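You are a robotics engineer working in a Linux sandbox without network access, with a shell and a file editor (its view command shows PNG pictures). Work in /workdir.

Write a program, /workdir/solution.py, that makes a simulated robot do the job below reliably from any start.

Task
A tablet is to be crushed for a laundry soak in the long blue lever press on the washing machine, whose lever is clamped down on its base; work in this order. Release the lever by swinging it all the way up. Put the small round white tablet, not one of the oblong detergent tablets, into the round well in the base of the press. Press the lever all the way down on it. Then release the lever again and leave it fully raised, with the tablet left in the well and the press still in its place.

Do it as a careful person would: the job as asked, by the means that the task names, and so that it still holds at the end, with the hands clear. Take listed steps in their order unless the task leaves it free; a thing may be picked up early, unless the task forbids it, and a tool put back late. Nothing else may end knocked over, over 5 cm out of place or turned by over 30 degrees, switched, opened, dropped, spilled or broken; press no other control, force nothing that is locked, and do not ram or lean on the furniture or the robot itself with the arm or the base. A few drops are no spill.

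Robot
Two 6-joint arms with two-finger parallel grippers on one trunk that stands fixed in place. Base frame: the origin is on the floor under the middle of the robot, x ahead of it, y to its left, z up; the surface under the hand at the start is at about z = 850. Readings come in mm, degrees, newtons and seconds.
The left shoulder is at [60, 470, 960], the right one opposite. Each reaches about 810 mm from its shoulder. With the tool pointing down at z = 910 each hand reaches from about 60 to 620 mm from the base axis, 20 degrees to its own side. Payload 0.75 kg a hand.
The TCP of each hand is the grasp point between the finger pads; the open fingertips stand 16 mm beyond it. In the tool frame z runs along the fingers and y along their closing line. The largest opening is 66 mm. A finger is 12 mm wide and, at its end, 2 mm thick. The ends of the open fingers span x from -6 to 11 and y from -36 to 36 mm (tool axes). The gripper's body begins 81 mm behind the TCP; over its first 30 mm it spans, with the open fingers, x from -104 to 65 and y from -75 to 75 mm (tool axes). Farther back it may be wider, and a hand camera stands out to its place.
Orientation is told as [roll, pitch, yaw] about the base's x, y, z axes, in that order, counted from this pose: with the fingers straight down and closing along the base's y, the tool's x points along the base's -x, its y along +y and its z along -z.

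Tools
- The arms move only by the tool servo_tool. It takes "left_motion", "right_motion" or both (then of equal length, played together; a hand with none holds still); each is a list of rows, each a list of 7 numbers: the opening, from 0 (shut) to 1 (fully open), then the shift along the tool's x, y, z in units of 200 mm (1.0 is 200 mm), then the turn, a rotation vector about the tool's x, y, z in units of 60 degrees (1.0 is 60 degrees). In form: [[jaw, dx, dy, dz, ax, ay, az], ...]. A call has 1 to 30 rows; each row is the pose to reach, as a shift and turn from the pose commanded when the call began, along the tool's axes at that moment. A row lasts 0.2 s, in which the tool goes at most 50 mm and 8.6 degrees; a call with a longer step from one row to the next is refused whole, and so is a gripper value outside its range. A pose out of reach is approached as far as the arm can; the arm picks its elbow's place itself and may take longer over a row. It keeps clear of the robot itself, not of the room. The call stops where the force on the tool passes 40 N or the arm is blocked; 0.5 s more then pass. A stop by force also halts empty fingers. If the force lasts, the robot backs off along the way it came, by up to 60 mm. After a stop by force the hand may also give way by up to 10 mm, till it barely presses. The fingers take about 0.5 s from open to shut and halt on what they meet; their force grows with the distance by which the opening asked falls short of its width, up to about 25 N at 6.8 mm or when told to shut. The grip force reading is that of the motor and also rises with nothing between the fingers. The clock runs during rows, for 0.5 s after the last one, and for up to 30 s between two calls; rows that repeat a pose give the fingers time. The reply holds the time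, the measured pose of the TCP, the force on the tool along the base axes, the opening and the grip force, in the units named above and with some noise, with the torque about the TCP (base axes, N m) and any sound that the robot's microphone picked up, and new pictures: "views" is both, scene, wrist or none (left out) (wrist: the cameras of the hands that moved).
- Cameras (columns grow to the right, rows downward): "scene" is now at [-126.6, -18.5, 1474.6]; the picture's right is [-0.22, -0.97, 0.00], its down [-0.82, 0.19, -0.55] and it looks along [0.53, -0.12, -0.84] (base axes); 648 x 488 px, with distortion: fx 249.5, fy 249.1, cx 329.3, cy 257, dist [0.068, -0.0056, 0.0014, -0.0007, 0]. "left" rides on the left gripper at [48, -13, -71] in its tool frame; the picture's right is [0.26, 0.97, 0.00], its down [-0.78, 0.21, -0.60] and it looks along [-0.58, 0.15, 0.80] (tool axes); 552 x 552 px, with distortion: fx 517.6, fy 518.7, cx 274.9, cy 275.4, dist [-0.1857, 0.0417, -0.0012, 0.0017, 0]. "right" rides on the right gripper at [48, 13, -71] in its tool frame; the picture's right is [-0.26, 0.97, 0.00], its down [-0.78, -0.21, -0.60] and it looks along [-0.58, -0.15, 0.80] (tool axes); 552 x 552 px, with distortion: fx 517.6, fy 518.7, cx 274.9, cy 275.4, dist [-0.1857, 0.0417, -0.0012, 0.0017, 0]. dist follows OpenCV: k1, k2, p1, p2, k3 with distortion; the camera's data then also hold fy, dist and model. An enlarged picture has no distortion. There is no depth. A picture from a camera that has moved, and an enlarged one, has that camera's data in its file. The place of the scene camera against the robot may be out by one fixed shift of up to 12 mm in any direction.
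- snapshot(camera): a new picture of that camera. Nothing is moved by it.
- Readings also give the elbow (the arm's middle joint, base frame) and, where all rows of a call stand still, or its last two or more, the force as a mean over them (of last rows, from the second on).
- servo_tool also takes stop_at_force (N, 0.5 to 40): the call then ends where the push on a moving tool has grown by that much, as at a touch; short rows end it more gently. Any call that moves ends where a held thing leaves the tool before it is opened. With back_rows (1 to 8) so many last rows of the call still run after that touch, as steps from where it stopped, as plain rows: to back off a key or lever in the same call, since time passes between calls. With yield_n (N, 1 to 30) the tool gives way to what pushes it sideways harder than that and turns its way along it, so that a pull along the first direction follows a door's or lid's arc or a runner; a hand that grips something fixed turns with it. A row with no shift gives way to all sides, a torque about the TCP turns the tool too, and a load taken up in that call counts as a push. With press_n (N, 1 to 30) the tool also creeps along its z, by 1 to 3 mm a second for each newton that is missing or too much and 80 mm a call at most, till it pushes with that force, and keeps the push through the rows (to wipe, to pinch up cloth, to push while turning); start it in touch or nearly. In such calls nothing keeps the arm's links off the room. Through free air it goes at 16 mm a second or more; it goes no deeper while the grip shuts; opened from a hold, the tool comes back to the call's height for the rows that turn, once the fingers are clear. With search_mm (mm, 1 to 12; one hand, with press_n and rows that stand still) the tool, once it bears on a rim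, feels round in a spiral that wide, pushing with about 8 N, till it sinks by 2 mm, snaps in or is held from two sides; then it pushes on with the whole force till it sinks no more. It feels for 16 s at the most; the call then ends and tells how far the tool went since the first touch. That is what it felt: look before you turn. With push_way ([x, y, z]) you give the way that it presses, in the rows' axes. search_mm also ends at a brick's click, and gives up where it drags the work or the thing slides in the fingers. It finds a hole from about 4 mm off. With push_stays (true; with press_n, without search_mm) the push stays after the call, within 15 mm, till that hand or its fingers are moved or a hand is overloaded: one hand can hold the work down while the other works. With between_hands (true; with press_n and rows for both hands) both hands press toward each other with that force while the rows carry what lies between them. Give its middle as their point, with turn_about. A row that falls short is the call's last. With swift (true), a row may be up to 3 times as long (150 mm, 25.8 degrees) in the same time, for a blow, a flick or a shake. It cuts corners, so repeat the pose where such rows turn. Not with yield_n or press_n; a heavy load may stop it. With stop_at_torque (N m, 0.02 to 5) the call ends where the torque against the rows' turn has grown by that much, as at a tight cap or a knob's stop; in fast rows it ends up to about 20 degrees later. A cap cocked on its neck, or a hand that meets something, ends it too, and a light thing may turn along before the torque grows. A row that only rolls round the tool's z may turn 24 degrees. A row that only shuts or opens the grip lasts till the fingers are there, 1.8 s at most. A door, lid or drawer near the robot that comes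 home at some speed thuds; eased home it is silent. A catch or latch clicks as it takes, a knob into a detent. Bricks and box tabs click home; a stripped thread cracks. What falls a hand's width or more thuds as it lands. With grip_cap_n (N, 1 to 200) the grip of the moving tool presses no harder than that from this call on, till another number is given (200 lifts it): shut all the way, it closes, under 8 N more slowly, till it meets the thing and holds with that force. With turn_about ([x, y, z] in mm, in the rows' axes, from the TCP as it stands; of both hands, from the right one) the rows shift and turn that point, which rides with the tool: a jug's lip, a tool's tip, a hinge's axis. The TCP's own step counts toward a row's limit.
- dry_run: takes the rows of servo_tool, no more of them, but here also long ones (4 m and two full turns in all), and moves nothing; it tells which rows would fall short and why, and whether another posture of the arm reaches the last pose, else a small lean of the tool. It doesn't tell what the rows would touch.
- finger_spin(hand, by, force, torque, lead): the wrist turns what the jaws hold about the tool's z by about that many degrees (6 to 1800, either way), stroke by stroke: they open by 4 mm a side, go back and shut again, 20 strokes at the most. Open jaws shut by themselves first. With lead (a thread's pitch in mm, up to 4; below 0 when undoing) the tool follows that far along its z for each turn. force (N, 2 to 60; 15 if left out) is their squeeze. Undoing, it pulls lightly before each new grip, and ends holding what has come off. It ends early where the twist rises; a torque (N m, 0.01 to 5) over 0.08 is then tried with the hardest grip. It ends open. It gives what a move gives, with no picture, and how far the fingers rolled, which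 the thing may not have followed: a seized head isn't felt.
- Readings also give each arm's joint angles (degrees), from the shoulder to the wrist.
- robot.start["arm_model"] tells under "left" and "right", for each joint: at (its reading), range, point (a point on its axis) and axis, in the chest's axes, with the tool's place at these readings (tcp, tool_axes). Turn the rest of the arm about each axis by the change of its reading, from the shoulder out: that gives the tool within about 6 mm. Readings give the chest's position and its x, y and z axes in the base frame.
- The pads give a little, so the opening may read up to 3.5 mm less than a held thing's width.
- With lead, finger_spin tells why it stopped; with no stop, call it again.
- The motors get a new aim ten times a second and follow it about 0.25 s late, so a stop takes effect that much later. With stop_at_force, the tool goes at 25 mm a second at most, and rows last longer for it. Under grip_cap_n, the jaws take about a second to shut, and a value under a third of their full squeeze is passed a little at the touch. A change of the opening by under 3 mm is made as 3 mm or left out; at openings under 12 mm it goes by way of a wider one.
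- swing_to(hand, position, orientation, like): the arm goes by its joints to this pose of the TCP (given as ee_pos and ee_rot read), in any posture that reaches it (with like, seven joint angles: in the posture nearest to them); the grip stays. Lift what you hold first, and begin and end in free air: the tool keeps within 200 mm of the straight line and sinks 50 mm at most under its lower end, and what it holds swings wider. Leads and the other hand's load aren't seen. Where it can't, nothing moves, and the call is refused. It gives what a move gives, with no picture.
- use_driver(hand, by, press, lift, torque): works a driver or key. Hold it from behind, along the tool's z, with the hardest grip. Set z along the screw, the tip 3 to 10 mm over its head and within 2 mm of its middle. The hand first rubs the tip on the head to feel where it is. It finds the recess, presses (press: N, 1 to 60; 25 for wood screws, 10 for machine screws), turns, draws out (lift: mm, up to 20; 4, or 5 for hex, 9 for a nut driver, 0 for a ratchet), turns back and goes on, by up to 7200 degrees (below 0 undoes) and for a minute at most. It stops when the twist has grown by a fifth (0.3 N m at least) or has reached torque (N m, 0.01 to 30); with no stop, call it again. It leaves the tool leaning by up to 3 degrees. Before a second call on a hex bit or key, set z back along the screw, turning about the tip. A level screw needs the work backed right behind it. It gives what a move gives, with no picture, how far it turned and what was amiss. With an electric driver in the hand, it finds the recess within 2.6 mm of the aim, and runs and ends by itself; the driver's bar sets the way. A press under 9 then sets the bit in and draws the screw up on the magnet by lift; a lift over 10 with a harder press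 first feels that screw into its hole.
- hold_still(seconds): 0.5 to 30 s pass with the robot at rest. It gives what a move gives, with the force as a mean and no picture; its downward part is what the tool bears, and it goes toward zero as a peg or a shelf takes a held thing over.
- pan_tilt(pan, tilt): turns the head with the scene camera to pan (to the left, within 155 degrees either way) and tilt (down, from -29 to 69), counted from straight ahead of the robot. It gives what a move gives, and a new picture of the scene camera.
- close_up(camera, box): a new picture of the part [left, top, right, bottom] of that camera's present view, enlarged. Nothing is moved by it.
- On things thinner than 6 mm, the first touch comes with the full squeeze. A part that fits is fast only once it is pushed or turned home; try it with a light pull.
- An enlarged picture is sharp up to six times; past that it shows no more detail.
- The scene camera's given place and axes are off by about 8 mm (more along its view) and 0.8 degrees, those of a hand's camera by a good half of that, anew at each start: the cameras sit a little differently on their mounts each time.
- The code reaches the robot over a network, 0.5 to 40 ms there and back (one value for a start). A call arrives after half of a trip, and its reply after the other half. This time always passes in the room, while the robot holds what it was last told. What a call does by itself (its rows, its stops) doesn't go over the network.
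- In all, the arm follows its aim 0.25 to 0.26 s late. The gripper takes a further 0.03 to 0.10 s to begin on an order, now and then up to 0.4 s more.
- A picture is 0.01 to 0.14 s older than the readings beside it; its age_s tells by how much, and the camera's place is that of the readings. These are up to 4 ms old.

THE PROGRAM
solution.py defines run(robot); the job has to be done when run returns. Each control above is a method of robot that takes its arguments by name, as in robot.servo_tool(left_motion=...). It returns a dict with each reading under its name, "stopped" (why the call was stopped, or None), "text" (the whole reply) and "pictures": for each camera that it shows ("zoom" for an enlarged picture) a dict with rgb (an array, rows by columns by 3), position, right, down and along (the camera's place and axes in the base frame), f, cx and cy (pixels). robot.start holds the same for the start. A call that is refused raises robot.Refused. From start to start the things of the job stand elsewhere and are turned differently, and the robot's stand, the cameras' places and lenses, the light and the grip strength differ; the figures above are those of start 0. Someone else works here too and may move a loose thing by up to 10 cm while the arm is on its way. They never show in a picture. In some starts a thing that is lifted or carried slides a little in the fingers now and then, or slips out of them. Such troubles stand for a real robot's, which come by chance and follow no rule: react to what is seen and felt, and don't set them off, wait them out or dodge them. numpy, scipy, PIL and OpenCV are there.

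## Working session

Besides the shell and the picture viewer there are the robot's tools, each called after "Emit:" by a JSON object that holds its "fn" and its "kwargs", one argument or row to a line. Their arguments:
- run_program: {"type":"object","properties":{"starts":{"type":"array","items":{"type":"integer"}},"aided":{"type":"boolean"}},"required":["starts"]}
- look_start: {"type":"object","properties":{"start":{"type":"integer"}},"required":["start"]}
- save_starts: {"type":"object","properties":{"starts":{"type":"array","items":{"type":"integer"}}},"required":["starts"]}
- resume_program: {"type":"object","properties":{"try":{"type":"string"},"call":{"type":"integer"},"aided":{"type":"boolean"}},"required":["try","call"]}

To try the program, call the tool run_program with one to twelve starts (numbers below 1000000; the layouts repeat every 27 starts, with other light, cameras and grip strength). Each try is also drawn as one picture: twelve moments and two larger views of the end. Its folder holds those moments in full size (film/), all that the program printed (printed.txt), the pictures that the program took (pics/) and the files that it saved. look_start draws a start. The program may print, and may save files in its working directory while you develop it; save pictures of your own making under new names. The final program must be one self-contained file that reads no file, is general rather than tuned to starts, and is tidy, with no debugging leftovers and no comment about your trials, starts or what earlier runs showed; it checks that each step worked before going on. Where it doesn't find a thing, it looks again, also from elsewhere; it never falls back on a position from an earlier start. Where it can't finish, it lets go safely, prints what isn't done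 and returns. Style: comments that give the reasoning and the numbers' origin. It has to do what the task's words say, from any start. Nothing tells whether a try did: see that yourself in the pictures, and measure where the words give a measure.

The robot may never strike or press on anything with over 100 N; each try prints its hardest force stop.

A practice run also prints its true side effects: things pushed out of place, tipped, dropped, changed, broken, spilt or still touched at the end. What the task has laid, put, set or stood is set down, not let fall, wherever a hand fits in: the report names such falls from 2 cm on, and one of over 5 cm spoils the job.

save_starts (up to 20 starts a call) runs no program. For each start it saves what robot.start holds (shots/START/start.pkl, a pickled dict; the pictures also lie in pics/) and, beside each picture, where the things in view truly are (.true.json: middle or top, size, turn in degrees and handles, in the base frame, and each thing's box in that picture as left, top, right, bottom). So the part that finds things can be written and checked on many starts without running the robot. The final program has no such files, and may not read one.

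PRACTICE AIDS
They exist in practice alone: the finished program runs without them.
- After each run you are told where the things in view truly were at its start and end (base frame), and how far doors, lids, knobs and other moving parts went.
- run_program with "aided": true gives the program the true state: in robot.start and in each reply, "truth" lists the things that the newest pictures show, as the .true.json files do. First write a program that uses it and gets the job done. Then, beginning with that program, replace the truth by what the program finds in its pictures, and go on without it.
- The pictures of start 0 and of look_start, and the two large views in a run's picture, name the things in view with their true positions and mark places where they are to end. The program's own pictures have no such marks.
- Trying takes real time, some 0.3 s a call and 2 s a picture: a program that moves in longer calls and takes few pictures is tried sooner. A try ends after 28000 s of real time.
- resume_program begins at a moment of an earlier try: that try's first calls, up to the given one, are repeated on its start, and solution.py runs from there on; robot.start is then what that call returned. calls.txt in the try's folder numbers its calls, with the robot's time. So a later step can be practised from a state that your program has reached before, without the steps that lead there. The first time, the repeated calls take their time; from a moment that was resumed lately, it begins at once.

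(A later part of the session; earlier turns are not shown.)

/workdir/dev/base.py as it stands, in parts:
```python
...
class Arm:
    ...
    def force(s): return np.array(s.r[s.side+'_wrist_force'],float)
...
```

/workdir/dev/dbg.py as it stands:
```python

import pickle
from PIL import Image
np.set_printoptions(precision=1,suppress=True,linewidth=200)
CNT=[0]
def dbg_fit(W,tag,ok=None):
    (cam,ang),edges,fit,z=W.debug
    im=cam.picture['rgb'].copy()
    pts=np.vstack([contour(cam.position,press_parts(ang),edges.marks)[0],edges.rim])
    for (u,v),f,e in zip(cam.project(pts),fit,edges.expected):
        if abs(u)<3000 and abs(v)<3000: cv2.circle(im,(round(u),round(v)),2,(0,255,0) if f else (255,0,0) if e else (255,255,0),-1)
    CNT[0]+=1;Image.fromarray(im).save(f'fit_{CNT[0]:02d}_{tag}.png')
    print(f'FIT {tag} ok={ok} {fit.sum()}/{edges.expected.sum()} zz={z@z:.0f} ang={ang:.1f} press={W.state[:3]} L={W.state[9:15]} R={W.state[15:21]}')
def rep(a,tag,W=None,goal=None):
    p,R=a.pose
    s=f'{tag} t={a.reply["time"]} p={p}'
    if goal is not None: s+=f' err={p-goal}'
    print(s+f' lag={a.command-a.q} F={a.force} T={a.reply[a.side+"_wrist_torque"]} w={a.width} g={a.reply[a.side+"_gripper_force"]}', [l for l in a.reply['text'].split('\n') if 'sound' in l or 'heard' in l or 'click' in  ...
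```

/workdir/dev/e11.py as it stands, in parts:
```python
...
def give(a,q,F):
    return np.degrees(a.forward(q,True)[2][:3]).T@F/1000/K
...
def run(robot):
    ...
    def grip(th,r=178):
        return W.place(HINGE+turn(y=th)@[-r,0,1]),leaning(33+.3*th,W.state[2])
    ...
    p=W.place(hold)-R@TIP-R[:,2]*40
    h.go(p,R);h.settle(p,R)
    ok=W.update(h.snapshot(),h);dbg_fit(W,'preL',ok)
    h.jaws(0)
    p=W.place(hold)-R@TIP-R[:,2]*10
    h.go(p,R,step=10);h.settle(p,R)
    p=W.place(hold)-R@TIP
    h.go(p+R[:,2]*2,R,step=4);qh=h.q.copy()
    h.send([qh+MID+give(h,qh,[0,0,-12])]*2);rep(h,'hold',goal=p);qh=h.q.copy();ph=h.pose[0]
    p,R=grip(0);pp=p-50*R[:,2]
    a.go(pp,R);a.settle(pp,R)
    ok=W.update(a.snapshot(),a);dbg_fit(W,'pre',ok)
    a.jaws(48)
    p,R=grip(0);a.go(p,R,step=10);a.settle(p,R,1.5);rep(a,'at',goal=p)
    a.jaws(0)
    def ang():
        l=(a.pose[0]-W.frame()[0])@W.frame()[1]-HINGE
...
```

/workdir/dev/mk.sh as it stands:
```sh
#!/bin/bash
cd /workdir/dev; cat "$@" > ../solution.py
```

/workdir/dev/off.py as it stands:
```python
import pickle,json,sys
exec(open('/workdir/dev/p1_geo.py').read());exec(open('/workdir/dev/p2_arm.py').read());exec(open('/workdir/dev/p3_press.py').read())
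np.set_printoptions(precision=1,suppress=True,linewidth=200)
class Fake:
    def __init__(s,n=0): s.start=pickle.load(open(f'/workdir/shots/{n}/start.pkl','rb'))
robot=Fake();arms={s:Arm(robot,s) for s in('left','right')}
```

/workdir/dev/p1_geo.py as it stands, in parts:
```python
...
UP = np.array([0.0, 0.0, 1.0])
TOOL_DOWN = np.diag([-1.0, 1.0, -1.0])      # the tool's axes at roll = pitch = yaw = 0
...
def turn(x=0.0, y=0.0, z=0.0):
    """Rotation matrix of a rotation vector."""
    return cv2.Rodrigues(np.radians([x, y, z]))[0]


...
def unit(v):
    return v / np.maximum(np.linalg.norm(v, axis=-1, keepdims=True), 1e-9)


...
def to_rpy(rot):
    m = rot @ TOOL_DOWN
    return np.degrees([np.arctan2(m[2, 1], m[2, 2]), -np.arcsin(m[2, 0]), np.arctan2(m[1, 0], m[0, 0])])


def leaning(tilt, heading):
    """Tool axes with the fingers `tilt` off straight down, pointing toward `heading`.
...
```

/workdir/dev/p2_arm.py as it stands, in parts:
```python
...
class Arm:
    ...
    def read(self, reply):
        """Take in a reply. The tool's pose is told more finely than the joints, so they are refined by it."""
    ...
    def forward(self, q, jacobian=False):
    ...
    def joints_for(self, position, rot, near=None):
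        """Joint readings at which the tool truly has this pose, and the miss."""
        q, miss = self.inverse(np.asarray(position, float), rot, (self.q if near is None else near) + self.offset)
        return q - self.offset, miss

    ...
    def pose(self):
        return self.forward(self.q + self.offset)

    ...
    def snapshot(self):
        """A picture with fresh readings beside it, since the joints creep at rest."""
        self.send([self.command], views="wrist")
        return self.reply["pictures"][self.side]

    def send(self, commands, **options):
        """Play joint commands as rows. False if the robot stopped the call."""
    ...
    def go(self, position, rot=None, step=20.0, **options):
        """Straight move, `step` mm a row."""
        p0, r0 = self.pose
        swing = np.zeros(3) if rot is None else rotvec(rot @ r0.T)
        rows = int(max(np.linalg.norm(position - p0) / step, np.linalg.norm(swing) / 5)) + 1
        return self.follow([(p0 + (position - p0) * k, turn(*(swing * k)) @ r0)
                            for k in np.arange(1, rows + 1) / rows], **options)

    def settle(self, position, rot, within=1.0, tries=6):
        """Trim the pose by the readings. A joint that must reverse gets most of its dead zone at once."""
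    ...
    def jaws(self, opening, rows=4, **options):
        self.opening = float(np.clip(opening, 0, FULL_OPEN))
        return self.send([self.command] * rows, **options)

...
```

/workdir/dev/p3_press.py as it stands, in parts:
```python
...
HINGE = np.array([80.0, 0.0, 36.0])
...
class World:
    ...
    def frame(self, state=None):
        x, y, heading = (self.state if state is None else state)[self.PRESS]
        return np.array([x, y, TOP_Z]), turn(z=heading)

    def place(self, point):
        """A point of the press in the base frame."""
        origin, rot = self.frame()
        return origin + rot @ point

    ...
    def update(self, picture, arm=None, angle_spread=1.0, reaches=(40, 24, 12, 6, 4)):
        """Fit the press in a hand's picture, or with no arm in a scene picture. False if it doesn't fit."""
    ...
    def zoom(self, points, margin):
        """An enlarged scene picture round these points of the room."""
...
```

```bash
cd /workdir; cut -c1-230 runs/015_start0/printed.txt | tail -45; python3 - <<'E'
exec(open('/workdir/dev/off.py').read())
a=arms['right'];print(a.at,a.points,a.axes,a.tcp,a.limits,sep='\n')
E
```

```text
pre [  1.3 178.4] t=66.0 p=[305.    2.3 890.1] err=[-0.3  2.3  3.1] lag=[-0.  -4.2 -1.2 -1.4  0.  -0.1] F=[ -0.3  -5.1 -23. ] T=[0.4, 0.06, 0.28] w=29.4 g=24.9 
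   H t=66.0 p=[348.6  27.5 873.9] lag=[ 0.   1.5  1.3 -1.9 -0.1  0.2] F=[ 4.2 -5.8 20.9] T=[-0.17, -0.24, 0.06] w=0.0 g=17.8 
stopped in row 3 (left hand): the force on the tool passed its limit at 49 N (the readings are from after the stop); the commanded pose is now the measured one
tug46 [  3.2 177.6] t=67.0 p=[306.    4.4 895.8] err=[0.7 4.4 8.8] lag=[ 0.  -1.1  0.2  0.2 -0.   0. ] F=[0.8 3.8 2.8] T=[-0.16, -0.05, -0.11] w=29.4 g=25.4 
   H t=67.0 p=[349.3  29.  873.6] lag=[ 0.  -1.3  0.1 -0.1 -0.   0. ] F=[-0.1  1.5  1.2] T=[0.01, -0.29, 0.12] w=0.0 g=17.2 
pre [  3.3 177.6] t=68.2 p=[306.    4.7 896.1] err=[0.7 4.7 9.1] lag=[-0.  -4.2 -1.2 -1.5 -0.  -0. ] F=[ -0.1   3.  -18.1] T=[-0.25, 0.03, -0.27] w=29.4 g=25.2 
   H t=68.2 p=[349.4  29.5 873.8] lag=[ 0.1  1.5  1.3 -1.8 -0.1  0. ] F=[ 6.6 -8.  19.7] T=[-0.06, -0.23, 0.18] w=0.0 g=17.2 
stopped in row 3 (left hand): the force on the tool passed its limit at 48 N (the readings are from after the stop); the commanded pose is now the measured one
tug54 [  5.9 174.2] t=69.1 p=[310.1   8.7 903.9] err=[ 4.8  8.7 16.9] lag=[ 0.  -0.6  0.4  0.5  0.   0. ] F=[ 4.3 13.6  6.4] T=[-0.17, -0.37, -0.12] w=29.4 g=24.9 
   H t=69.1 p=[353.1  33.2 873.6] lag=[ 0.  -1.3  0.1 -0.1 -0.   0. ] F=[-1.6  3.5  1.3] T=[0.01, -0.27, 0.17] w=0.0 g=17.1 
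pre [  6.  174.3] t=70.2 p=[310.    8.7 904.2] err=[ 4.7  8.7 17.2] lag=[ 0.  -4.2 -1.3 -1.5  0.1 -0. ] F=[  2.6   8.6 -18.7] T=[-0.35, 0.2, -0.1] w=29.4 g=24.9 
   H t=70.2 p=[353.1  33.4 873.8] lag=[ 0.   1.4  1.4 -1.7 -0.2  0. ] F=[ 3.  -1.3 21.3] T=[-0.04, -0.29, 0.21] w=0.0 g=17.6 
stopped in row 3 (left hand): the force on the tool passed its limit at 45 N (the readings are from after the stop); the commanded pose is now the measured one
tug62 [  7.7 171.5] t=71.2 p=[313.4  10.5 909. ] err=[ 8.1 10.5 22. ] lag=[ 0.  -0.7  0.4  0.5  0.   0. ] F=[ 3.1 16.   5.9] T=[-0.32, -0.17, -0.27] w=29.4 g=24.9 
   H t=71.2 p=[355.6  35.5 873.5] lag=[ 0.  -0.2  0.6 -0.8 -0.   0. ] F=[ 7.1 -1.9 10. ] T=[0.03, -0.16, 0.01] w=0.0 g=17.2 
pre [  7.9 171.8] t=72.3 p=[313.2  10.4 909.5] err=[ 7.9 10.4 22.5] lag=[-0.  -4.2 -1.3 -1.6 -0.   0.2] F=[ -2.2  -6.1 -23.6] T=[0.17, 0.09, 0.15] w=29.4 g=25.0 
   H t=72.3 p=[355.4  35.4 873.8] lag=[-0.   1.5  1.3 -1.8 -0.1  0.1] F=[ 2.7 -0.7 12.8] T=[-0.03, -0.2, 0.17] w=0.0 g=17.0 
stopped in row 3 (left hand): the force on the tool passed its limit at 60 N (the readings are from after the stop); the commanded pose is now the measured one
tug70 [ 14.3 167.4] t=73.3 p=[321.2  15.8 927.2] err=[15.9 15.8 40.2] lag=[ 0.  -0.2  0.6  0.8  0.   0. ] F=[ 5.3 17.5  9.1] T=[-0.32, 0.0, -0.46] w=29.4 g=25.7 
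   H t=73.3 p=[360.2  40.9 874.1] lag=[ 0.  -1.3  0.1 -0.1 -0.   0. ] F=[3.2 0.2 1.3] T=[0.03, 0.06, -0.12] w=0.0 g=17.6 
th19 [ 13.1 181.2] t=76.6 p=[306.8   4.  927.1] err=[ -8.7   4.1 -18.4] lag=[-0.3 -4.  -1.1 -1.8  1.9  0.7] F=[  8.6  25.1 -22.5] T=[0.55, 0.52, 0.47] w=29.7 g=25.0 
      H [347.6  33.8 874. ] [  0.5 -10.8  19.1]
th29 [ 18.  178.9] t=77.9 p=[313.2   2.9 941.4] err=[-15.2   3.1 -32.3] lag=[-1.2 -4.8 -1.8 -2.7  1.5  0.5] F=[  0.9  10.9 -29.7] T=[0.52, 0.79, 0.59] w=29.7 g=25.5 
      H [350.3  35.3 874.1] [ 0.8 -9.1 19.2]
th39 [ 26.6 174.1] t=79.2 p=[327.7   7.2 963.8] err=[-18.3   7.6 -35.4] lag=[-1.6 -5.2 -1.3 -3.3  1.3  0.6] F=[ -2.1  23.2 -24.8] T=[0.0, 0.75, -0.1] w=29.7 g=25.0 
      H [355.8  38.8 873.8] [ 3.6 -6.7 19.2]
th49 [ 34.8 168.7] t=80.6 p=[344.8   9.6 982.2] err=[-22.9  10.1 -39.2] lag=[-2.  -3.5 -2.1 -3.7  1.1 -0.2] F=[-10.8  -2.8 -23.3] T=[0.07, 0.69, -0.26] w=29.7 g=25.5 
      H [361.   41.9 873.7] [ 5.5 -3.5 19.1]
th59 [ 47.1 167.2] t=81.9 p=[ 369.6   11.2 1008.6] err=[-23.3  12.  -30.8] lag=[-2.2 -1.5 -2.  -3.7  0.9 -0.7] F=[-17.8 -21.  -17.5] T=[0.2, 0.68, -0.23] w=29.7 g=24.8 
      H [363.8  43.5 874.1] [ 6.6 -2.  18. ]
th69 [ 58.3 166.4] t=83.2 p=[ 395.9   14.7 1027.5] err=[-25.1  15.7 -25.2] lag=[-2.6 -1.1 -1.6 -3.8  0.6 -0. ] F=[-22.9 -24.2 -13.4] T=[0.05, 0.64, -0.3] w=29.7 g=25.5 
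      H [368.1  46.1 873.8] [ 9.6 -0.5 19.1]
th79 [ 69.7 164.6] t=84.6 p=[ 426.5   17.1 1040.4] err=[-24.4  18.4 -20.6] lag=[-2.7 -1.  -1.1 -3.3  0.5  0.2] F=[-20.8 -17.2 -10. ] T=[0.0, 0.62, -0.16] w=29.7 g=25.1 
      H [371.  48. 874.] [10.   1.  18.8]
th89 [ 81.1 163.7] t=85.9 p=[ 458.2   18.1 1047.8] err=[-23.5  19.6 -16.2] lag=[-2.7 -0.5 -1.5 -2.8  0.9  0.1] F=[-20.5 -17.4  -8.7] T=[0.03, 0.53, -0.26] w=29.4 g=24.9 
      H [371.7  48.8 874. ] [ 9.1 -0.1 16.8]
th99 [ 92.3 165.8] t=87.2 p=[ 490.1   20.  1051.7] err=[-22.5  21.9  -9.9] lag=[-2.7 -0.3 -1.2 -1.6  0.9 -0.3] F=[-25.  -21.4  -5.6] T=[0.12, 0.28, 0.1] w=29.4 g=24.7 
      H [371.6  48.8 874. ] [11.   0.7 18.8]
th100 [ 93.2 166. ] t=88.6 p=[ 492.7   19.  1051.8] err=[-22.4  20.8  -9.3] lag=[-2.7 -0.1 -1.3 -2.1  0.9 -0. ] F=[-24.7 -19.6  -5.1] T=[0.05, 0.3, -0.34] w=29.4 g=25.2 
      H [371.   48.3 873.8] [ 6.1  1.9 17.7]
th104 [ 96.3 166.9] t=89.9 p=[ 501.7   22.2 1051.9] err=[-25.6  24.1  -6.6] lag=[-3.1 -0.  -0.9 -2.2  0.6  0.3] F=[-29.1 -24.2  -2.6] T=[0.03, 0.8, 0.17] w=29.4 g=25.2 
      H [373.5  49.9 874. ] [10.1  2.6 18.1]
th108 [100.9 169.9] t=91.2 p=[ 515.7   22.2 1052.8] err=[-23.5  24.2  -2.2] lag=[-3.  -0.1 -0.4 -1.5  0.5  0.8] F=[-24.2 -16.3  -2. ] T=[-0.09, 0.19, -0.05] w=29.4 g=24.8 
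      H [376.7  52.1 873.9] [10.3  5.3 18.8]
open t=93.6 p=[ 515.5   22.4 1052.7] lag=[-3.  -0.2 -0.3 -1.6  0.4  1.8] F=[-3.  -7.5 -1.4] T=[-0.32, 0.04, 0.81] w=66.0 g=0.0 
[ 50.   10.2  58.2  -0.  112.2  49.9]
[[  60.  -470.   912. ]
 [  60.  -470.   960. ]
 [ 131.8 -384.3 1244.7]
 [ 251.3 -241.8 1318.2]
 [ 311.  -170.5 1355. ]
 [ 310.3 -171.4 1250.2]]
[[ 0.   0.   1. ]
 [-0.8  0.6  0. ]
 [-0.8  0.6  0. ]
 [ 0.6  0.7  0.4]
 [-0.8  0.6 -0. ]
 [-0.  -0.  -1. ]]
[ 309.8 -172.2 1155.2]
[[-171. -100.    6. -171. -101. -171.]
 [ 171.   66.  174.  171.  122.  171.]]
```

```bash
cd /workdir/dev; python3 - <<'E'
s=open('e11.py').read()
head=s[:s.index("    h.send([qh+MID+give(h,qh,[0,0,-12])]*2)")]
open('setup12.py','w').write(head)
body='''
    def raw(x,rows=5,jaw=0,**o):
        r=robot.servo_tool(**{x.side+'_motion':[[jaw,0,0,0,0,0,0]]*rows},**o)
        for y in arms.values():y.read(r)
        return r
    rep(h,'touch');ph=h.pose[0]
    p,R=grip(0);pp=p-50*R[:,2]
    a.go(pp,R);a.settle(pp,R)
    ok=W.update(a.snapshot(),a);dbg_fit(W,'pre',ok)
    a.jaws(48)
    p,R=grip(0);a.go(p,R,step=10);a.settle(p,R,1.5);rep(a,'at',goal=p)
    a.jaws(0)
    def ang():
        l=(a.pose[0]-W.frame()[0])@W.frame()[1]-HINGE
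        return np.degrees(np.arctan2(l[2],-l[0])),np.hypot(l[0],l[2])
    def hold():
        r=raw(h,20,press_n=24,push_way=(h.forward(h.q)[1].T@-UP).tolist(),push_stays=True)
        print('HOLD',r['text'][:0],r['stopped'],h.pose[0]-ph,h.force)
        return r
    print(hold()['text'])
    for k in range(16):
        th=ang()[0];tang=turn(y=th)@[0,0,1.];q0=a.q.copy()
        r=raw(a,8,press_n=30 if k>1 else 20,push_way=(a.pose[1].T@tang).tolist())
        if k in(0,3):print(r['text'])
        rad=unit((a.pose[0]-a.shoulder)*[1,1,0])
        print(f't={r["time"]} th={np.round(ang(),1)} y={a.pose[0][1]:.1f} Ft={-a.force@tang:.1f} Frad={a.force@rad:.1f} F={a.force} dq={(a.q-q0).round(1)} rpy={to_rpy(a.pose[1])}| H {h.pose[0]-ph} {h.force}',r['stopped'])
        if r['stopped']:hold()
        if th>70:break
    raw(a,4,jaw=1)
    W.zoom([W.place([x,y,z]) for x in(-160,110) for y in(-120,160) for z in(0,220)],5)
'''
open('e12.py','w').write(head+body[1:])
E
./mk.sh p1_geo.py p2_arm.py p3_press.py dbg.py e12.py
```

```text
(no output)
```

Emit:
{"fn": "run_program", "kwargs": {
  "starts": [1],
  "aided": true
}}

```text
start 1: the program ran to its end; ended at 106 s after 58 calls; force stops 15, the hardest at 40 N; side effects: pill crusher was pushed out of place; picture: runs/018_start1/film.png
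truly, at the start (base frame, mm): crusher lever middle [437.0, -5.0, 885.0], turned to 0.0 degrees (shut -100.0, open 0.0); tablet middle [430.0, -125.0, 879.0], turned 90.0 degrees; pill crusher top [470.0, -5.0, 863.0], turned -90.0 degrees; gall soap bar middle [430.0, -125.0, 863.0], turned 90.0 degrees; button middle [450.0, 95.0, 852.0], turned 90.0 degrees; pill crusher middle [440.0, -5.0, 872.0], turned -90.0 degrees; washing machine program dial middle [299.0, -115.0, 776.0], turned to -0.0 degrees (shut 0.0, open 315.0); washing machine soap drawer middle [390.0, 66.0, 770.0], slid to 0.0 (shut 0.0, open 200.0); dosing cup middle [600.0, 135.0, 880.0], turned 90.0 degrees; tumble dryer start button middle [287.0, 255.0, 760.0], slid to -0.0 (shut 0.0, open 2.0); washing machine power button middle [307.0, -270.0, 760.0], slid to -0.0 (shut 0.0, open 2.0); sponge middle [500.0, -330.0, 866.0]; bottle cap middle [700.0, 15.0, 1063.0], turned -90.0 degrees; cleaning cloth middle [468.0, 352.0, 853.0], its own corners [[579.0, 238.0, 854.0], [584.0, 455.0, 853.0], [364.0, 462.0, 854.0], [359.0, 244.0, 853.0]], 100% lying open
truly, at the end (base frame, mm): crusher lever middle [480.0, -60.0, 909.0], turned to -16.7 degrees (shut -100.0, open 0.0); tablet middle [429.0, -139.0, 879.0], turned 86.0 degrees; pill crusher middle [479.0, -60.0, 872.0], turned -92.0 degrees; gall soap bar middle [429.0, -143.0, 863.0], turned 86.0 degrees; button middle [450.0, 95.0, 852.0], turned 90.0 degrees; washing machine soap drawer middle [390.0, 66.0, 770.0], slid to 0.0 (shut 0.0, open 200.0); washing machine program dial middle [299.0, -115.0, 776.0], turned to -0.0 degrees (shut 0.0, open 315.0); dosing cup middle [600.0, 135.0, 880.0], turned 90.0 degrees; laundry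 liquid bottle middle [700.0, 15.0, 959.0], turned -90.0 degrees; detergent tablet middle [699.0, -175.0, 861.0], turned 108.0 degrees; sponge middle [500.0, -330.0, 866.0]; washing machine power button middle [307.0, -270.0, 760.0], slid to -0.0 (shut 0.0, open 2.0); bottle cap middle [700.0, 15.0, 1063.0], turned -90.0 degrees; detergent tablet middle [699.0, -235.0, 861.0], turned 102.0 degrees; tablet tub middle [720.0, -205.0, 872.0], turned 90.0 degrees; detergent tablet middle [741.0, -175.0, 861.0], turned 96.0 degrees
truly, parts that move: crusher lever turns from -100 (shut) to 0 (open) degrees: 0 at the start, -19.3 to 0 on the way, -16.7 at the end; washing machine program dial turns from 0 (shut) to 315 (open) degrees: -0 at the start, -0 to -0 on the way, -0 at the end; washing machine soap drawer slides from 0 (shut) to 200 (open) mm: 0 at the start, 0 to 0 on the way, 0 at the end; tumble dryer start button slides from 0 (shut) to 2 (open) mm: -0 at the start, -0 to -0 on the way, -0 at the end; washing machine power button slides from 0 (shut) to 2 (open) mm: -0 at the start, -0 to -0 on the way, -0 at the end; tumble dryer power button slides from 0 (shut) to 2 (open) mm: -0 at the start, -0 to -0 on the way, -0 at the end; washing machine start button slides from 0 (shut) to 2 (open) mm: -0 at the start, -0 to -0 on the way, -0 at the end
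.3 th=[ 29.  163.1] y=-19.7 Ft=-8.9 Frad=23.2 F=[10.9 20.7  4.4] dq=[-0.5  1.7 -3.9  0.5  2.6 -1.9] rpy=[  13.7   20.8 -175.7]| H [ 40.5 -57.1  22.1] [-1.9  1.   0.2] stopped in row 5 (right hand): the force on the tool passed its limit at 40 N (the readings are from after the stop); the commanded pose is now the measured one
HOLD  stopped in row 8 (left hand): the force on the tool passed its limit at 40 N (the readings are from after the stop); the commanded pose is now the measured one [ 45.3 -58.7  22.9] [-0.7  1.  -0.4]
t=93.8 th=[ 31.2 159.4] y=-19.7 Ft=-10.3 Frad=26.3 F=[12.2 23.6  5. ] dq=[-0.6  2.4 -5.4  0.3  3.4 -2.3] rpy=[  14.3   20.1 -175.6]| H [ 46.5 -58.7  24.2] [-2.1  2.   0.1] stopped in row 5 (right hand): the force on the tool passed its limit at 40 N (the readings are from after the stop); the commanded pose is now the measured one
HOLD  stopped in row 10 (left hand): the force on the tool passed its limit at 40 N (the readings are from after the stop); the commanded pose is now the measured one [ 52.5 -60.3  27.2] [-3.   1.6 -0.8]
t=97.6 th=[ 32.  153.5] y=-19.8 Ft=-14.0 Frad=34.6 F=[17.1 30.4  6.1] dq=[-0.5  3.4 -6.5  0.1  3.7 -2.6] rpy=[  15.4   19.1 -175.3]| H [ 53.2 -59.7  27.5] [-1.3  3.5 -2.9] stopped in row 5 (right hand): the force on the tool passed its limit at 40 N (the readings are from after the stop); the commanded pose is now the measured one
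HOLD  stopped in row 8 (left hand): the force on the tool passed its limit at 40 N (the readings are from after the stop); the commanded pose is now the measured one [ 58.  -60.4  30.4] [-2.2  2.  -0.6]
t=101.1 th=[ 39.2 154. ] y=-20.7 Ft=14.3 Frad=-21.2 F=[-10.9 -18.3 -10.1] dq=[ -0.8   6.5 -16.4  -0.6   8.4  -6.2] rpy=[  15.6   18.8 -174.6]| H [ 59.1 -60.7  32.1] [0.3 0.1 2. ] None
t=101.8 th=[ 39.4 154. ] y=-20.9 Ft=13.9 Frad=-19.6 F=[-10.9 -16.3  -9. ] dq=[-0.1  0.2 -0.6  0.   0.3 -0.3] rpy=[  15.6   18.7 -174.5]| H [ 59.3 -60.8  32.4] [-0.1 -0.4  2.4] None
t=102.7 th=[ 40.  152.4] y=-23.2 Ft=11.5 Frad=-16.6 F=[ -8.2 -14.6  -8.2] dq=[-0.2  0.1 -0.  -0.3  0.2 -0.1] rpy=[  15.9   18.8 -174.7]| H [ 59.1 -61.5  32.9] [0.  0.3 3.5] None
t=103.4 th=[ 40.1 153. ] y=-23.6 Ft=8.3 Frad=-10.2 F=[-5.7 -8.5 -6. ] dq=[-0.1  1.  -2.2 -0.   1.2 -0.8] rpy=[  16.    18.5 -174.5]| H [ 59.5 -61.1  33.5] [-0.7 -1.   2.9] None
t=104.1 th=[ 40.3 153. ] y=-23.9 Ft=6.1 Frad=-6.3 F=[-3.5 -5.2 -5. ] dq=[-0.1  0.9 -1.8 -0.1  0.9 -0.5] rpy=[  16.1   18.5 -174.5]| H [ 59.6 -61.1  33.7] [ 0.9 -1.3  2.9] None
```

```bash
cd /workdir; cut -c1-260 runs/018_start1/printed.txt | grep -v "^left_\|^right_\|^chest\|^head" | head -50
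```

```text
FIT scene ok=True 171/171 zz=6 ang=-0.0 press=[439.6 -11.2  -0.3] L=[0. 0. 0. 0. 0. 0.] R=[0. 0. 0. 0. 0. 0.]
FIT viewR ok=True 149/157 zz=5 ang=-0.0 press=[438.3   5.7  -0. ] L=[0. 0. 0. 0. 0. 0.] R=[-0.1 -0.2 -0.   1.9 -2.3 -2.4]
FIT viewL ok=True 109/115 zz=4 ang=-0.1 press=[440.9   2.1  -0.3] L=[-0.7 -0.3  0.2 -1.3  2.  -2.4] R=[-0.5 -0.5  0.3  1.9 -2.4 -2.4]
FIT preL ok=True 77/99 zz=1 ang=0.0 press=[440.3   2.4  -0.2] L=[-0.8 -0.2  0.  -1.2  2.3 -2.5] R=[-0.4 -0.5  0.4  1.9 -2.4 -2.5]
touch t=43.7 p=[385.7  25.4 873.4] lag=[ 0.3 -0.  -0.8 -0.1 -0.4  0.2] F=[-6.9  7.9  5.5] T=[0.12, 0.27, -0.37] w=0.0 g=25.3 
FIT pre ok=True 34/44 zz=9 ang=0.6 press=[443.4   3.5   0.4] L=[-1.  -0.2 -0.  -1.2  2.1 -2.2] R=[-0.6 -0.2 -0.2  1.7 -2.8 -2.9]
at t=51.5 p=[345.9   1.8 886.6] err=[ 0.5 -1.  -0.4] lag=[-0.1 -0.4  0.5 -0.4 -0.6  0.3] F=[1.1 5.8 5.7] T=[-0.37, 0.15, -0.31] w=48.0 g=0.0 
HOLD  None [10.6 -8.2 -0.9] [-7.8 15.8 30.6]
time: 57.6
left joints allow a turn about the tool's z of: [160.0, -180.0]
time: 59.7
right joints allow a turn about the tool's z of: [270.0, -80.0]
t=59.7 th=[  1.1 177.2] y=-9.4 Ft=22.0 Frad=-21.8 F=[ -2.6 -24.  -22. ] dq=[-0.1  0.  -1.7  2.9  4.3 -4.2] rpy=[   4.2   30.5 -178.5]| H [  5.5 -15.5  -0.5] [-12.1   9.9  30.4] None
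t=61.8 th=[  3.2 177.7] y=-10.2 Ft=27.5 Frad=-10.8 F=[  1.4 -13.6 -27.5] dq=[-0.   0.  -1.4  0.6  2.1 -1.8] rpy=[   5.5   30.  -177.6]| H [  5.  -16.7  -0.2] [-11.    8.3  31. ] None
t=63.9 th=[ 11.4 179.7] y=-9.6 Ft=35.3 Frad=5.1 F=[  7.3   1.4 -35.8] dq=[-0.1 -0.1 -5.2  1.3  6.2 -4.3] rpy=[   7.9   29.2 -176.3]| H [  3.8 -18.6   0.2] [-10.9   7.4  30.8] None
time: 65.7
right joints allow a turn about the tool's z of: [280.0, -70.0]
stops so far: 1, the hardest at 40 N
stopped in row 7 (right hand): the force on the tool passed its limit at 40 N (the readings are from after the stop); the commanded pose is now the measured one
t=65.7 th=[ 18.6 180.3] y=-8.0 Ft=-10.5 Frad=18.8 F=[ 6.  18.5  9.5] dq=[-0.5  0.1 -4.5  0.7  4.  -3. ] rpy=[   8.4   28.9 -176.1]| H [  3.4 -19.3   0.6] [-1.1  1.8 -0.5] stopped in row 7 (right hand): the force on the tool passed its limit at 40 N (the readin
HOLD  None [ 10.4 -29.8  -0.4] [-14.7  18.4  31.3]
t=71.8 th=[ 18.7 177.5] y=-12.0 Ft=-7.5 Frad=15.2 F=[ 5.3 14.7  6.1] dq=[-0.6  1.1 -2.5  1.6  2.7 -2.2] rpy=[   9.6   26.9 -176.4]| H [ 11.3 -31.6   0.4] [-0.2 -0.4 -0.1] stopped in row 6 (right hand): the force on the tool passed its limit at 40 N (the readin
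HOLD  stopped in row 14 (left hand): the force on the tool passed its limit at 40 N (the readings are from after the stop); the commanded pose is now the measured one [ 17.3 -39.9  -0.2] [-4.   2.5  0. ]
t=76.9 th=[ 24.4 173.8] y=-15.8 Ft=-5.3 Frad=14.6 F=[ 5.3 14.   3.8] dq=[-1.3  1.  -5.3  1.6  4.5 -4. ] rpy=[  10.3   25.2 -176.9]| H [ 17.6 -43.5  14. ] [-1.1  0.5  0.8] stopped in row 8 (right hand): the force on the tool passed its limit at 40 N (the readin
HOLD  stopped in row 15 (left hand): the force on the tool passed its limit at 40 N (the readings are from after the stop); the commanded pose is now the measured one [ 24.  -48.5   7.1] [-0.3 -0.7  0.5]
t=82.0 th=[ 25.7 169.2] y=-18.2 Ft=-7.5 Frad=17.6 F=[ 7.3 16.4  5.1] dq=[-0.9  1.5 -4.7  0.8  3.6 -2.9] rpy=[  12.1   23.3 -176.2]| H [ 25.4 -50.2  17.1] [-3.8  3.1  1.2] stopped in row 6 (right hand): the force on the tool passed its limit at 40 N (the readin
HOLD  stopped in row 13 (left hand): the force on the tool passed its limit at 40 N (the readings are from after the stop); the commanded pose is now the measured one [ 31.8 -54.6  13.8] [ 0.6 -0.2 -0.4]
t=86.5 th=[ 27.9 166. ] y=-19.3 Ft=-8.9 Frad=21.8 F=[ 9.4 20.   5.4] dq=[-0.9  1.8 -4.8  0.7  3.5 -2.9] rpy=[  13.    21.8 -175.8]| H [ 33.1 -54.9  20.7] [-1.7  2.3 -0.2] stopped in row 6 (right hand): the force on the tool passed its limit at 40 N (the readin
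HOLD  stopped in row 10 (left hand): the force on the tool passed its limit at 40 N (the readings are from after the stop); the commanded pose is now the measured one [ 39.  -57.4  18.8] [-1.1  0.4  0.2]
t=90.3 th=[ 29.  163.1] y=-19.7 Ft=-8.9 Frad=23.2 F=[10.9 20.7  4.4] dq=[-0.5  1.7 -3.9  0.5  2.6 -1.9] rpy=[  13.7   20.8 -175.7]| H [ 40.5 -57.1  22.1] [-1.9  1.   0.2] stopped in row 5 (right hand): the force on the tool passed its limit at 40 N (the readin
HOLD  stopped in row 8 (left hand): the force on the tool passed its limit at 40 N (the readings are from after the stop); the commanded pose is now the measured one [ 45.3 -58.7  22.9] [-0.7  1.  -0.4]
t=93.8 th=[ 31.2 159.4] y=-19.7 Ft=-10.3 Frad=26.3 F=[12.2 23.6  5. ] dq=[-0.6  2.4 -5.4  0.3  3.4 -2.3] rpy=[  14.3   20.1 -175.6]| H [ 46.5 -58.7  24.2] [-2.1  2.   0.1] stopped in row 5 (right hand): the force on the tool passed its limit at 40 N (the readi
HOLD  stopped in row 10 (left hand): the force on the tool passed its limit at 40 N (the readings are from after the stop); the commanded pose is now the measured one [ 52.5 -60.3  27.2] [-3.   1.6 -0.8]
t=97.6 th=[ 32.  153.5] y=-19.8 Ft=-14.0 Frad=34.6 F=[17.1 30.4  6.1] dq=[-0.5  3.4 -6.5  0.1  3.7 -2.6] rpy=[  15.4   19.1 -175.3]| H [ 53.2 -59.7  27.5] [-1.3  3.5 -2.9] stopped in row 5 (right hand): the force on the tool passed its limit at 40 N (the readi
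HOLD  stopped in row 8 (left hand): the force on the tool passed its limit at 40 N (the readings are from after the stop); the commanded pose is now the measured one [ 58.  -60.4  30.4] [-2.2  2.  -0.6]
t=101.1 th=[ 39.2 154. ] y=-20.7 Ft=14.3 Frad=-21.2 F=[-10.9 -18.3 -10.1] dq=[ -0.8   6.5 -16.4  -0.6   8.4  -6.2] rpy=[  15.6   18.8 -174.6]| H [ 59.1 -60.7  32.1] [0.3 0.1 2. ] None
t=101.8 th=[ 39.4 154. ] y=-20.9 Ft=13.9 Frad=-19.6 F=[-10.9 -16.3  -9. ] dq=[-0.1  0.2 -0.6  0.   0.3 -0.3] rpy=[  15.6   18.7 -174.5]| H [ 59.3 -60.8  32.4] [-0.1 -0.4  2.4] None
t=102.7 th=[ 40.  152.4] y=-23.2 Ft=11.5 Frad=-16.6 F=[ -8.2 -14.6  -8.2] dq=[-0.2  0.1 -0.  -0.3  0.2 -0.1] rpy=[  15.9   18.8 -174.7]| H [ 59.1 -61.5  32.9] [0.  0.3 3.5] None
t=103.4 th=[ 40.1 153. ] y=-23.6 Ft=8.3 Frad=-10.2 F=[-5.7 -8.5 -6. ] dq=[-0.1  1.  -2.2 -0.   1.2 -0.8] rpy=[  16.    18.5 -174.5]| H [ 59.5 -61.1  33.5] [-0.7 -1.   2.9] None
t=104.1 th=[ 40.3 153. ] y=-23.9 Ft=6.1 Frad=-6.3 F=[-3.5 -5.2 -5. ] dq=[-0.1  0.9 -1.8 -0.1  0.9 -0.5] rpy=[  16.1   18.5 -174.5]| H [ 59.6 -61.1  33.7] [ 0.9 -1.3  2.9] None
```

```bash
cd /workdir/dev; cat > an7.py <<'E'
exec(open('/workdir/dev/off.py').read())
a=arms['right']
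K=np.array([2.5,3.4,4.7,.9,2.0,2.0])
TF=np.array([.5,3.4,2.1,.2,.5,.2])
def JT(q):
    J=a.forward(q,True)[2].copy();J[:3]=np.degrees(J[:3])/1000
    return J.T
def pose(c,th,t,r=178): return np.array([c[0],c[1],850])+HINGE+turn(y=th)@[-r,0,1],leaning(t,0)
for c in[(383,-50),(399,0),(440,-5),(490,56),(490,-50),(383,56)]:
    print('centre',c)
    q=np.array([60,40,70,30,60,-100.])
    for th in(0,15,30,50,70,90,100):
        s=f' th{th:3d}'
        for t in(15,35,55,75,95):
            q1,m=a.joints_for(*pose(c,th,t),q)
            if m>1: s+=' | '+' '*24;continue
            if t==35:q=q1
            d1=a.joints_for(*pose(c,th+2,t),q1)[0]-q1;d2=a.joints_for(*pose(c,th,t+2),q1)[0]-q1
            s+=f' |t{t}'
            for k in(-1,0,1,2,3,5):
                sg=np.tanh((d1+k*d2)/.05);w=np.linalg.solve(JT(q1),TF*sg)
                s+=f'{np.linalg.norm(w[:3]+25*turn(y=th)@UP):3.0f}'
            s+='   '
        print(s)
    print(q)
E
python3 an7.py
```

```text
centre (383, -50)
 th  0 |t15 34 34 35 34 34 34    |t35 35 35 35 35 32 18    |t55 33 34 36 17 17 17    |t75 38 38 18 22 23 23    |t95 40 40 20 20 20 20   
 th 15 |t15 37 34 31 30 30 30    |t35 34 34 32 32 32 28    |t55 34 34 31 17 17 17    |t75 34 34 21 16 16 16    |t95 39 39 23 23 23 23   
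 th 30 |t15 42 42 28 28 28 28    |t35 34 34 28 29 29 29    |t55 33 34 19 17 17 17    |t75 34 34 24 17 17 17    |t95 34 34 26 26 26 26   
 th 50 |t15 50 50 27 26 26 26    |t35 43 43 22 26 26 26    |t55 32 36 22 19 19 19    |t75 32 32 28 21 19 19    |t95 33 33 31 30 22 21   
 th 70 |t15 72 72 43 41 41 41    |t35 49 49 22 27 27 27    |t55 42 42 25 23 23 24    |t75 31 39 27 24 24 21    |t95 31 37 35 35 24 24   
 th 90 |                          |t35 61 61 30 36 36 36    |t55 46 46 27 25 27 27    |t75 42 42 29 26 26 24    |t95 29 41 39 39 32 26   
 th100 |                          |t35 76 76 53 53 53 53    |t55 49 48 28 24 29 29    |t75 44 44 29 27 27 25    |t95 29 42 41 41 40 27   
[  52.7   39.5   36.8  -27.5   81.7 -128.7]
centre (399, 0)
 th  0 |t15 33 34 36 36 36 36    |t35 34 34 36 36 36 32    |t55 33 34 37 18 18 18    |t75 38 38 19 23 25 25    |t95 40 40 23 23 23 23   
 th 15 |t15 43 34 34 34 34 34    |t35 34 34 33 33 33 33    |t55 33 34 32 17 17 17    |t75 33 33 23 17 17 17    |t95 39 39 25 25 25 25   
 th 30 |t15 50 50 27 33 33 33    |t35 42 38 30 31 31 31    |t55 32 33 20 18 18 18    |t75 33 33 28 18 17 17    |t95 33 33 28 28 28 28   
 th 50 |t15 81 81 71 53 53 53    |t35 51 51 25 31 31 31    |t55 42 42 22 20 20 20    |t75 32 32 33 21 19 19    |t95 32 32 33 33 31 21   
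 th 70 |                          |t35 74 74 22 49 49 49    |t55 49 48 24 23 31 31    |t75 38 42 37 23 23 21    |t95 31 40 38 38 26 23   
 th 90 |                          |                          |t55 61 61 26 40 40 40    |t75 48 48 38 27 27 25    |t95 30 45 42 42 42 25   
 th100 |                          |                          |t55 77 77 27 56 56 56    |t75 51 51 35 28 28 26    |t95 47 47 45 45 45 26   
[  62.5   39.4   38.3  -30.7   85.1 -119.6]
centre (440, -5)
 th  0 |t15 39 33 37 37 37 37    |t35 34 34 36 36 36 36    |t55 33 34 37 18 18 18    |t75 38 38 20 17 18 20    |t95 40 40 22 23 23 23   
 th 15 |t15 45 38 35 35 35 35    |t35 34 34 33 33 33 33    |t55 33 34 34 17 17 17    |t75 33 33 24 17 17 17    |t95 39 38 25 25 25 25   
 th 30 |t15 56 56 32 36 36 36    |t35 44 44 31 31 31 31    |t55 33 33 20 18 18 18    |t75 33 33 31 18 17 17    |t95 33 33 29 29 29 29   
 th 50 |t15245748242835245780245780245780245780    |t35 56 56 27 33 33 33    |t55 44 44 22 19 20 30    |t75 32 35 37 21 19 19    |t95 32 32 34 34 34 25   
 th 70 |                          |t35161161160131131131    |t55 53 53 24 32 32 32    |t75 45 45 43 23 23 21    |t95 31 42 39 39 39 23   
 th 90 |                          |                          |t55 83 83 25 58 58 58    |t75 52 52 49 26 26 25    |t95 48 48 45 45 45 25   
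 th100 |                          |                          |                          |t75 58 58 55 27 27 26    |t95 52 52 49 49 49 40   
[  58.5   48.3   21.8  -29.3   89.8 -126.8]
centre (490, 56)
 th  0 |                          |t35 51 34 50 50 50 50    |t55 33 33 43 40 19 19    |t75 37 41 31 19 19 19    |t95 45 45 30 30 30 30   
 th 15 |                          |t35 66 66 55 55 55 55    |t55 33 33 40 40 37 18    |t75 32 32 29 18 18 18    |t95 42 34 33 33 33 33   
 th 30 |                          |t352102914721006210062100621006    |t55 55 55 28 43 43 43    |t75 33 32 41 18 18 18    |t95 33 33 37 37 37 37   
 th 50 |                          |                          |                          |                          |                         
 th 70 |                          |                          |                          |                          |                         
 th 90 |                          |                          |                          |                          |                         
 th100 |                          |                          |                          |                          |                         
[  65.3   61.5   11.3  -31.4   90.7 -119.8]
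centre (490, -50)
 th  0 |t15 37 34 36 36 36 36    |t35 34 34 35 35 35 35    |t55 33 34 36 17 17 17    |t75 35 37 22 17 17 17    |t95 40 40 20 21 21 21   
 th 15 |t15 43 36 33 33 33 33    |t35 33 34 32 32 32 32    |t55 33 34 33 17 17 17    |t75 34 34 22 16 16 16    |t95 38 35 24 24 24 24   
 th 30 |t15 52 52 31 31 31 31    |t35 43 43 28 28 28 28    |t55 33 33 20 17 17 17    |t75 34 34 31 17 17 17    |t95 34 34 28 28 28 28   
 th 50 |t15121121121 86 86 86    |t35 53 53 25 27 27 27    |t55 43 43 24 19 21 26    |t75 32 38 37 20 19 19    |t95 33 33 34 34 34 34   
 th 70 |                          |t35 93 93 83 60 60 60    |t55 51 51 24 25 26 26    |t75 44 44 42 23 23 21    |t95 31 42 39 39 39 35   
 th 90 |                          |                          |t55 73 73 25 44 44 44    |t75 51 51 49 26 26 25    |t95 48 48 45 45 45 45   
 th100 |                          |                          |t55264264236236236236    |t75 57 57 53 27 27 25    |t95 52 52 48 48 48 48   
[  51.4   42.9   32.   -26.9   82.4 -130.5]
centre (383, 56)
 th  0 |t15 47 34 44 44 44 44    |t35 33 33 39 39 40 40    |t55 32 33 39 19 19 19    |t75 41 40 22 30 30 30    |t95 43 43 28 28 28 28   
 th 15 |t15 58 58 46 47 47 47    |t35 35 34 38 39 39 39    |t55 33 33 34 18 18 18    |t75 32 32 26 18 18 18    |t95 41 41 30 30 30 30   
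 th 30 |t15106106105 85 85 85    |t35 54 54 31 41 41 41    |t55 33 33 21 18 18 18    |t75 32 32 30 19 18 18    |t95 32 32 32 32 32 32   
 th 50 |                          |t35102102 92 80 80 80    |t55 52 52 21 35 40 40    |t75 32 34 33 21 20 19    |t95 32 32 37 37 23 21   
 th 70 |                          |                          |t55 80 80 24 61 61 61    |t75 50 50 35 24 24 23    |t95 31 45 43 43 23 23   
 th 90 |                          |                          |                          |t75 68 67 40 26 26 51    |t95 55 55 52 51 42 25   
 th100 |                          |                          |                          |t75 99 96 90 28 82 81    |t95 63 63 60 58 58 26   
[  71.6   47.9   28.7  -33.    90.8 -112.7]
```

```bash
cd /workdir/dev; cat > an8.py <<'E'
exec(open('/workdir/dev/off.py').read())
import glob
a=arms['right']
def under(t,h): return turn(z=h)@turn(y=-t)@TOOL_DOWN
def pose(c,th,t,r=178): return np.array([c[0],c[1],850])+HINGE+turn(y=th)@[-r,0,1],under(t,0)
for n in range(27):
    T=json.load(open(f'/workdir/shots/{n}/pics/000_scene.true.json'))['things']
    c=[t for t in T if t['name']=='pill crusher' and 'centre' in t][0]['centre']
    d=[t['pivot'][0] for t in T if 'dial' in t['name'] and 'washing' in t['name']]
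    s=f'{n:2d} {c[:2]} front {d}'
    for side in('right','left'):
        a=arms[side];s+=' '+side
        for th in(0,50,102):
            ok=[]
            for t in range(20,115,5):
                q,m=a.joints_for(*pose(c,th,t),np.array([60,40,60,-50*(1 if side=='right' else 1),70,90.]))
                if m<1 and q[2]>20:ok.append(t)
            s+=f' th{th}:{ok[0]}-{ok[-1]}' if ok else f' th{th}:none'
    print(s)
for side in arms:
    a=arms[side]
    for th,t in((0,55),(0,80),(50,55),(50,80),(100,65),(100,85)):print(side,th,t,a.joints_for(*pose((399,0),th,t),np.array([60,40,60,-50,70,90.])))
E
python3 an8.py
```

```text
 0 [399.0, 0.0] front [309.0] right th0:20-110 th50:20-110 th102:55-110 left th0:20-110 th50:20-110 th102:55-110
 1 [440.0, -5.0] front [309.0] right th0:20-110 th50:20-110 th102:60-110 left th0:20-110 th50:25-110 th102:65-110
 2 [440.0, 25.0] front [309.0] right th0:20-110 th50:30-110 th102:75-110 left th0:20-110 th50:20-110 th102:55-110
 3 [440.0, 39.0] front [309.0] right th0:20-105 th50:35-110 th102:85-110 left th0:20-110 th50:20-110 th102:50-110
 4 [391.0, 0.0] front [309.0] right th0:20-110 th50:20-110 th102:50-110 left th0:20-110 th50:20-110 th102:50-110
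 5 [440.0, 56.0] front [309.0] right th0:20-100 th50:45-110 th102:none left th0:20-110 th50:20-110 th102:45-110
 6 [440.0, -8.0] front [309.0] right th0:20-110 th50:20-110 th102:60-110 left th0:20-110 th50:25-110 th102:65-110
 7 [440.0, 33.0] front [309.0] right th0:20-110 th50:35-110 th102:80-110 left th0:20-110 th50:20-110 th102:50-110
 8 [490.0, 3.0] front [359.0] right th0:20-110 th50:35-110 th102:85-110 left th0:20-110 th50:30-110 th102:80-110
 9 [456.0, 0.0] front [359.0] right th0:20-110 th50:25-110 th102:70-110 left th0:20-110 th50:25-110 th102:70-110
10 [440.0, -26.0] front [309.0] right th0:20-110 th50:20-110 th102:55-110 left th0:20-110 th50:30-110 th102:75-110
11 [385.0, 0.0] front [309.0] right th0:20-110 th50:20-110 th102:50-110 left th0:20-110 th50:20-110 th102:50-110
12 [474.0, 0.0] front [309.0] right th0:20-110 th50:30-110 th102:75-110 left th0:20-110 th50:30-110 th102:75-110
13 [451.0, 0.0] front [359.0] right th0:20-110 th50:25-110 th102:65-110 left th0:20-110 th50:25-110 th102:65-110
14 [440.0, -25.0] front [309.0] right th0:20-110 th50:20-110 th102:55-110 left th0:20-110 th50:30-110 th102:75-110
15 [440.0, 43.0] front [309.0] right th0:20-105 th50:40-110 th102:90-105 left th0:20-110 th50:20-110 th102:50-110
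16 [475.0, -50.0] front [309.0] right th0:20-110 th50:20-110 th102:55-110 left th0:20-100 th50:50-110 th102:none
17 [400.0, -50.0] front [309.0] right th0:20-110 th50:20-110 th102:35-110 left th0:20-105 th50:35-110 th102:75-110
18 [458.0, 50.0] front [359.0] right th0:20-100 th50:45-110 th102:none left th0:20-110 th50:20-110 th102:50-110
19 [454.0, 0.0] front [359.0] right th0:20-110 th50:25-110 th102:65-110 left th0:20-110 th50:25-110 th102:65-110
20 [409.0, 0.0] front [309.0] right th0:20-110 th50:20-110 th102:55-110 left th0:20-110 th50:20-110 th102:55-110
21 [401.0, 50.0] front [309.0] right th0:20-105 th50:35-110 th102:75-110 left th0:20-110 th50:20-110 th102:35-110
22 [440.0, -14.0] front [309.0] right th0:20-110 th50:20-110 th102:60-110 left th0:20-110 th50:25-110 th102:70-110
23 [462.0, 50.0] front [359.0] right th0:20-100 th50:45-110 th102:none left th0:20-110 th50:20-110 th102:50-110
24 [383.0, 0.0] front [309.0] right th0:20-110 th50:20-110 th102:50-110 left th0:20-110 th50:20-110 th102:50-110
25 [440.0, 53.0] front [] right th0:20-100 th50:45-110 th102:none left th0:20-110 th50:20-110 th102:45-110
26 [440.0, 53.0] front [309.0] right th0:20-100 th50:45-110 th102:none left th0:20-110 th50:20-110 th102:45-110
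left 0 55 (array([ 80.6,  36.3,  87. , -63.3,  64.7, 114.2]), np.float64(0.00013403921883974263))
left 0 80 (array([ 84.6,  45.3,  88.4, -86.4,  79.2, 132.8]), np.float64(0.00010881410456977094))
left 50 55 (array([ 73.2,  28.7,  72.2, -56.5,  70.1,  89.5]), np.float64(0.0001510065500353784))
left 50 80 (array([ 77. ,  32. ,  82.6, -86. ,  74.1, 112.8]), np.float64(8.404890283751802e-05))
left 100 65 (array([ 60.1,  41.1,  49.2, -61.8,  63.1,  76.5]), np.float64(0.00019909040625620266))
left 100 85 (array([ 61.8,  40.9,  62.4, -91.5,  61.4, 102.4]), np.float64(0.014698351199911149))
right 0 55 (array([ 80.6,  36.3,  87. , -63.3,  64.8, 114.2]), np.float64(0.00013448894386995915))
right 0 80 (array([ 84.6,  45.3,  88.4, -86.3,  79.2, 132.8]), np.float64(0.00010924469079429915))
right 50 55 (array([ 73.2,  28.7,  72.2, -56.5,  70.1,  89.5]), np.float64(0.0001520091122751035))
right 50 80 (array([ 77. ,  32. ,  82.6, -86. ,  74.1, 112.9]), np.float64(8.418028614748567e-05))
right 100 65 (array([ 60.1,  41. ,  49.2, -61.8,  63. ,  76.6]), np.float64(0.0001969530602363192))
right 100 85 (array([ 61.8,  40.9,  62.5, -91.5,  61.4, 102.4]), np.float64(0.014750658259465237))
```

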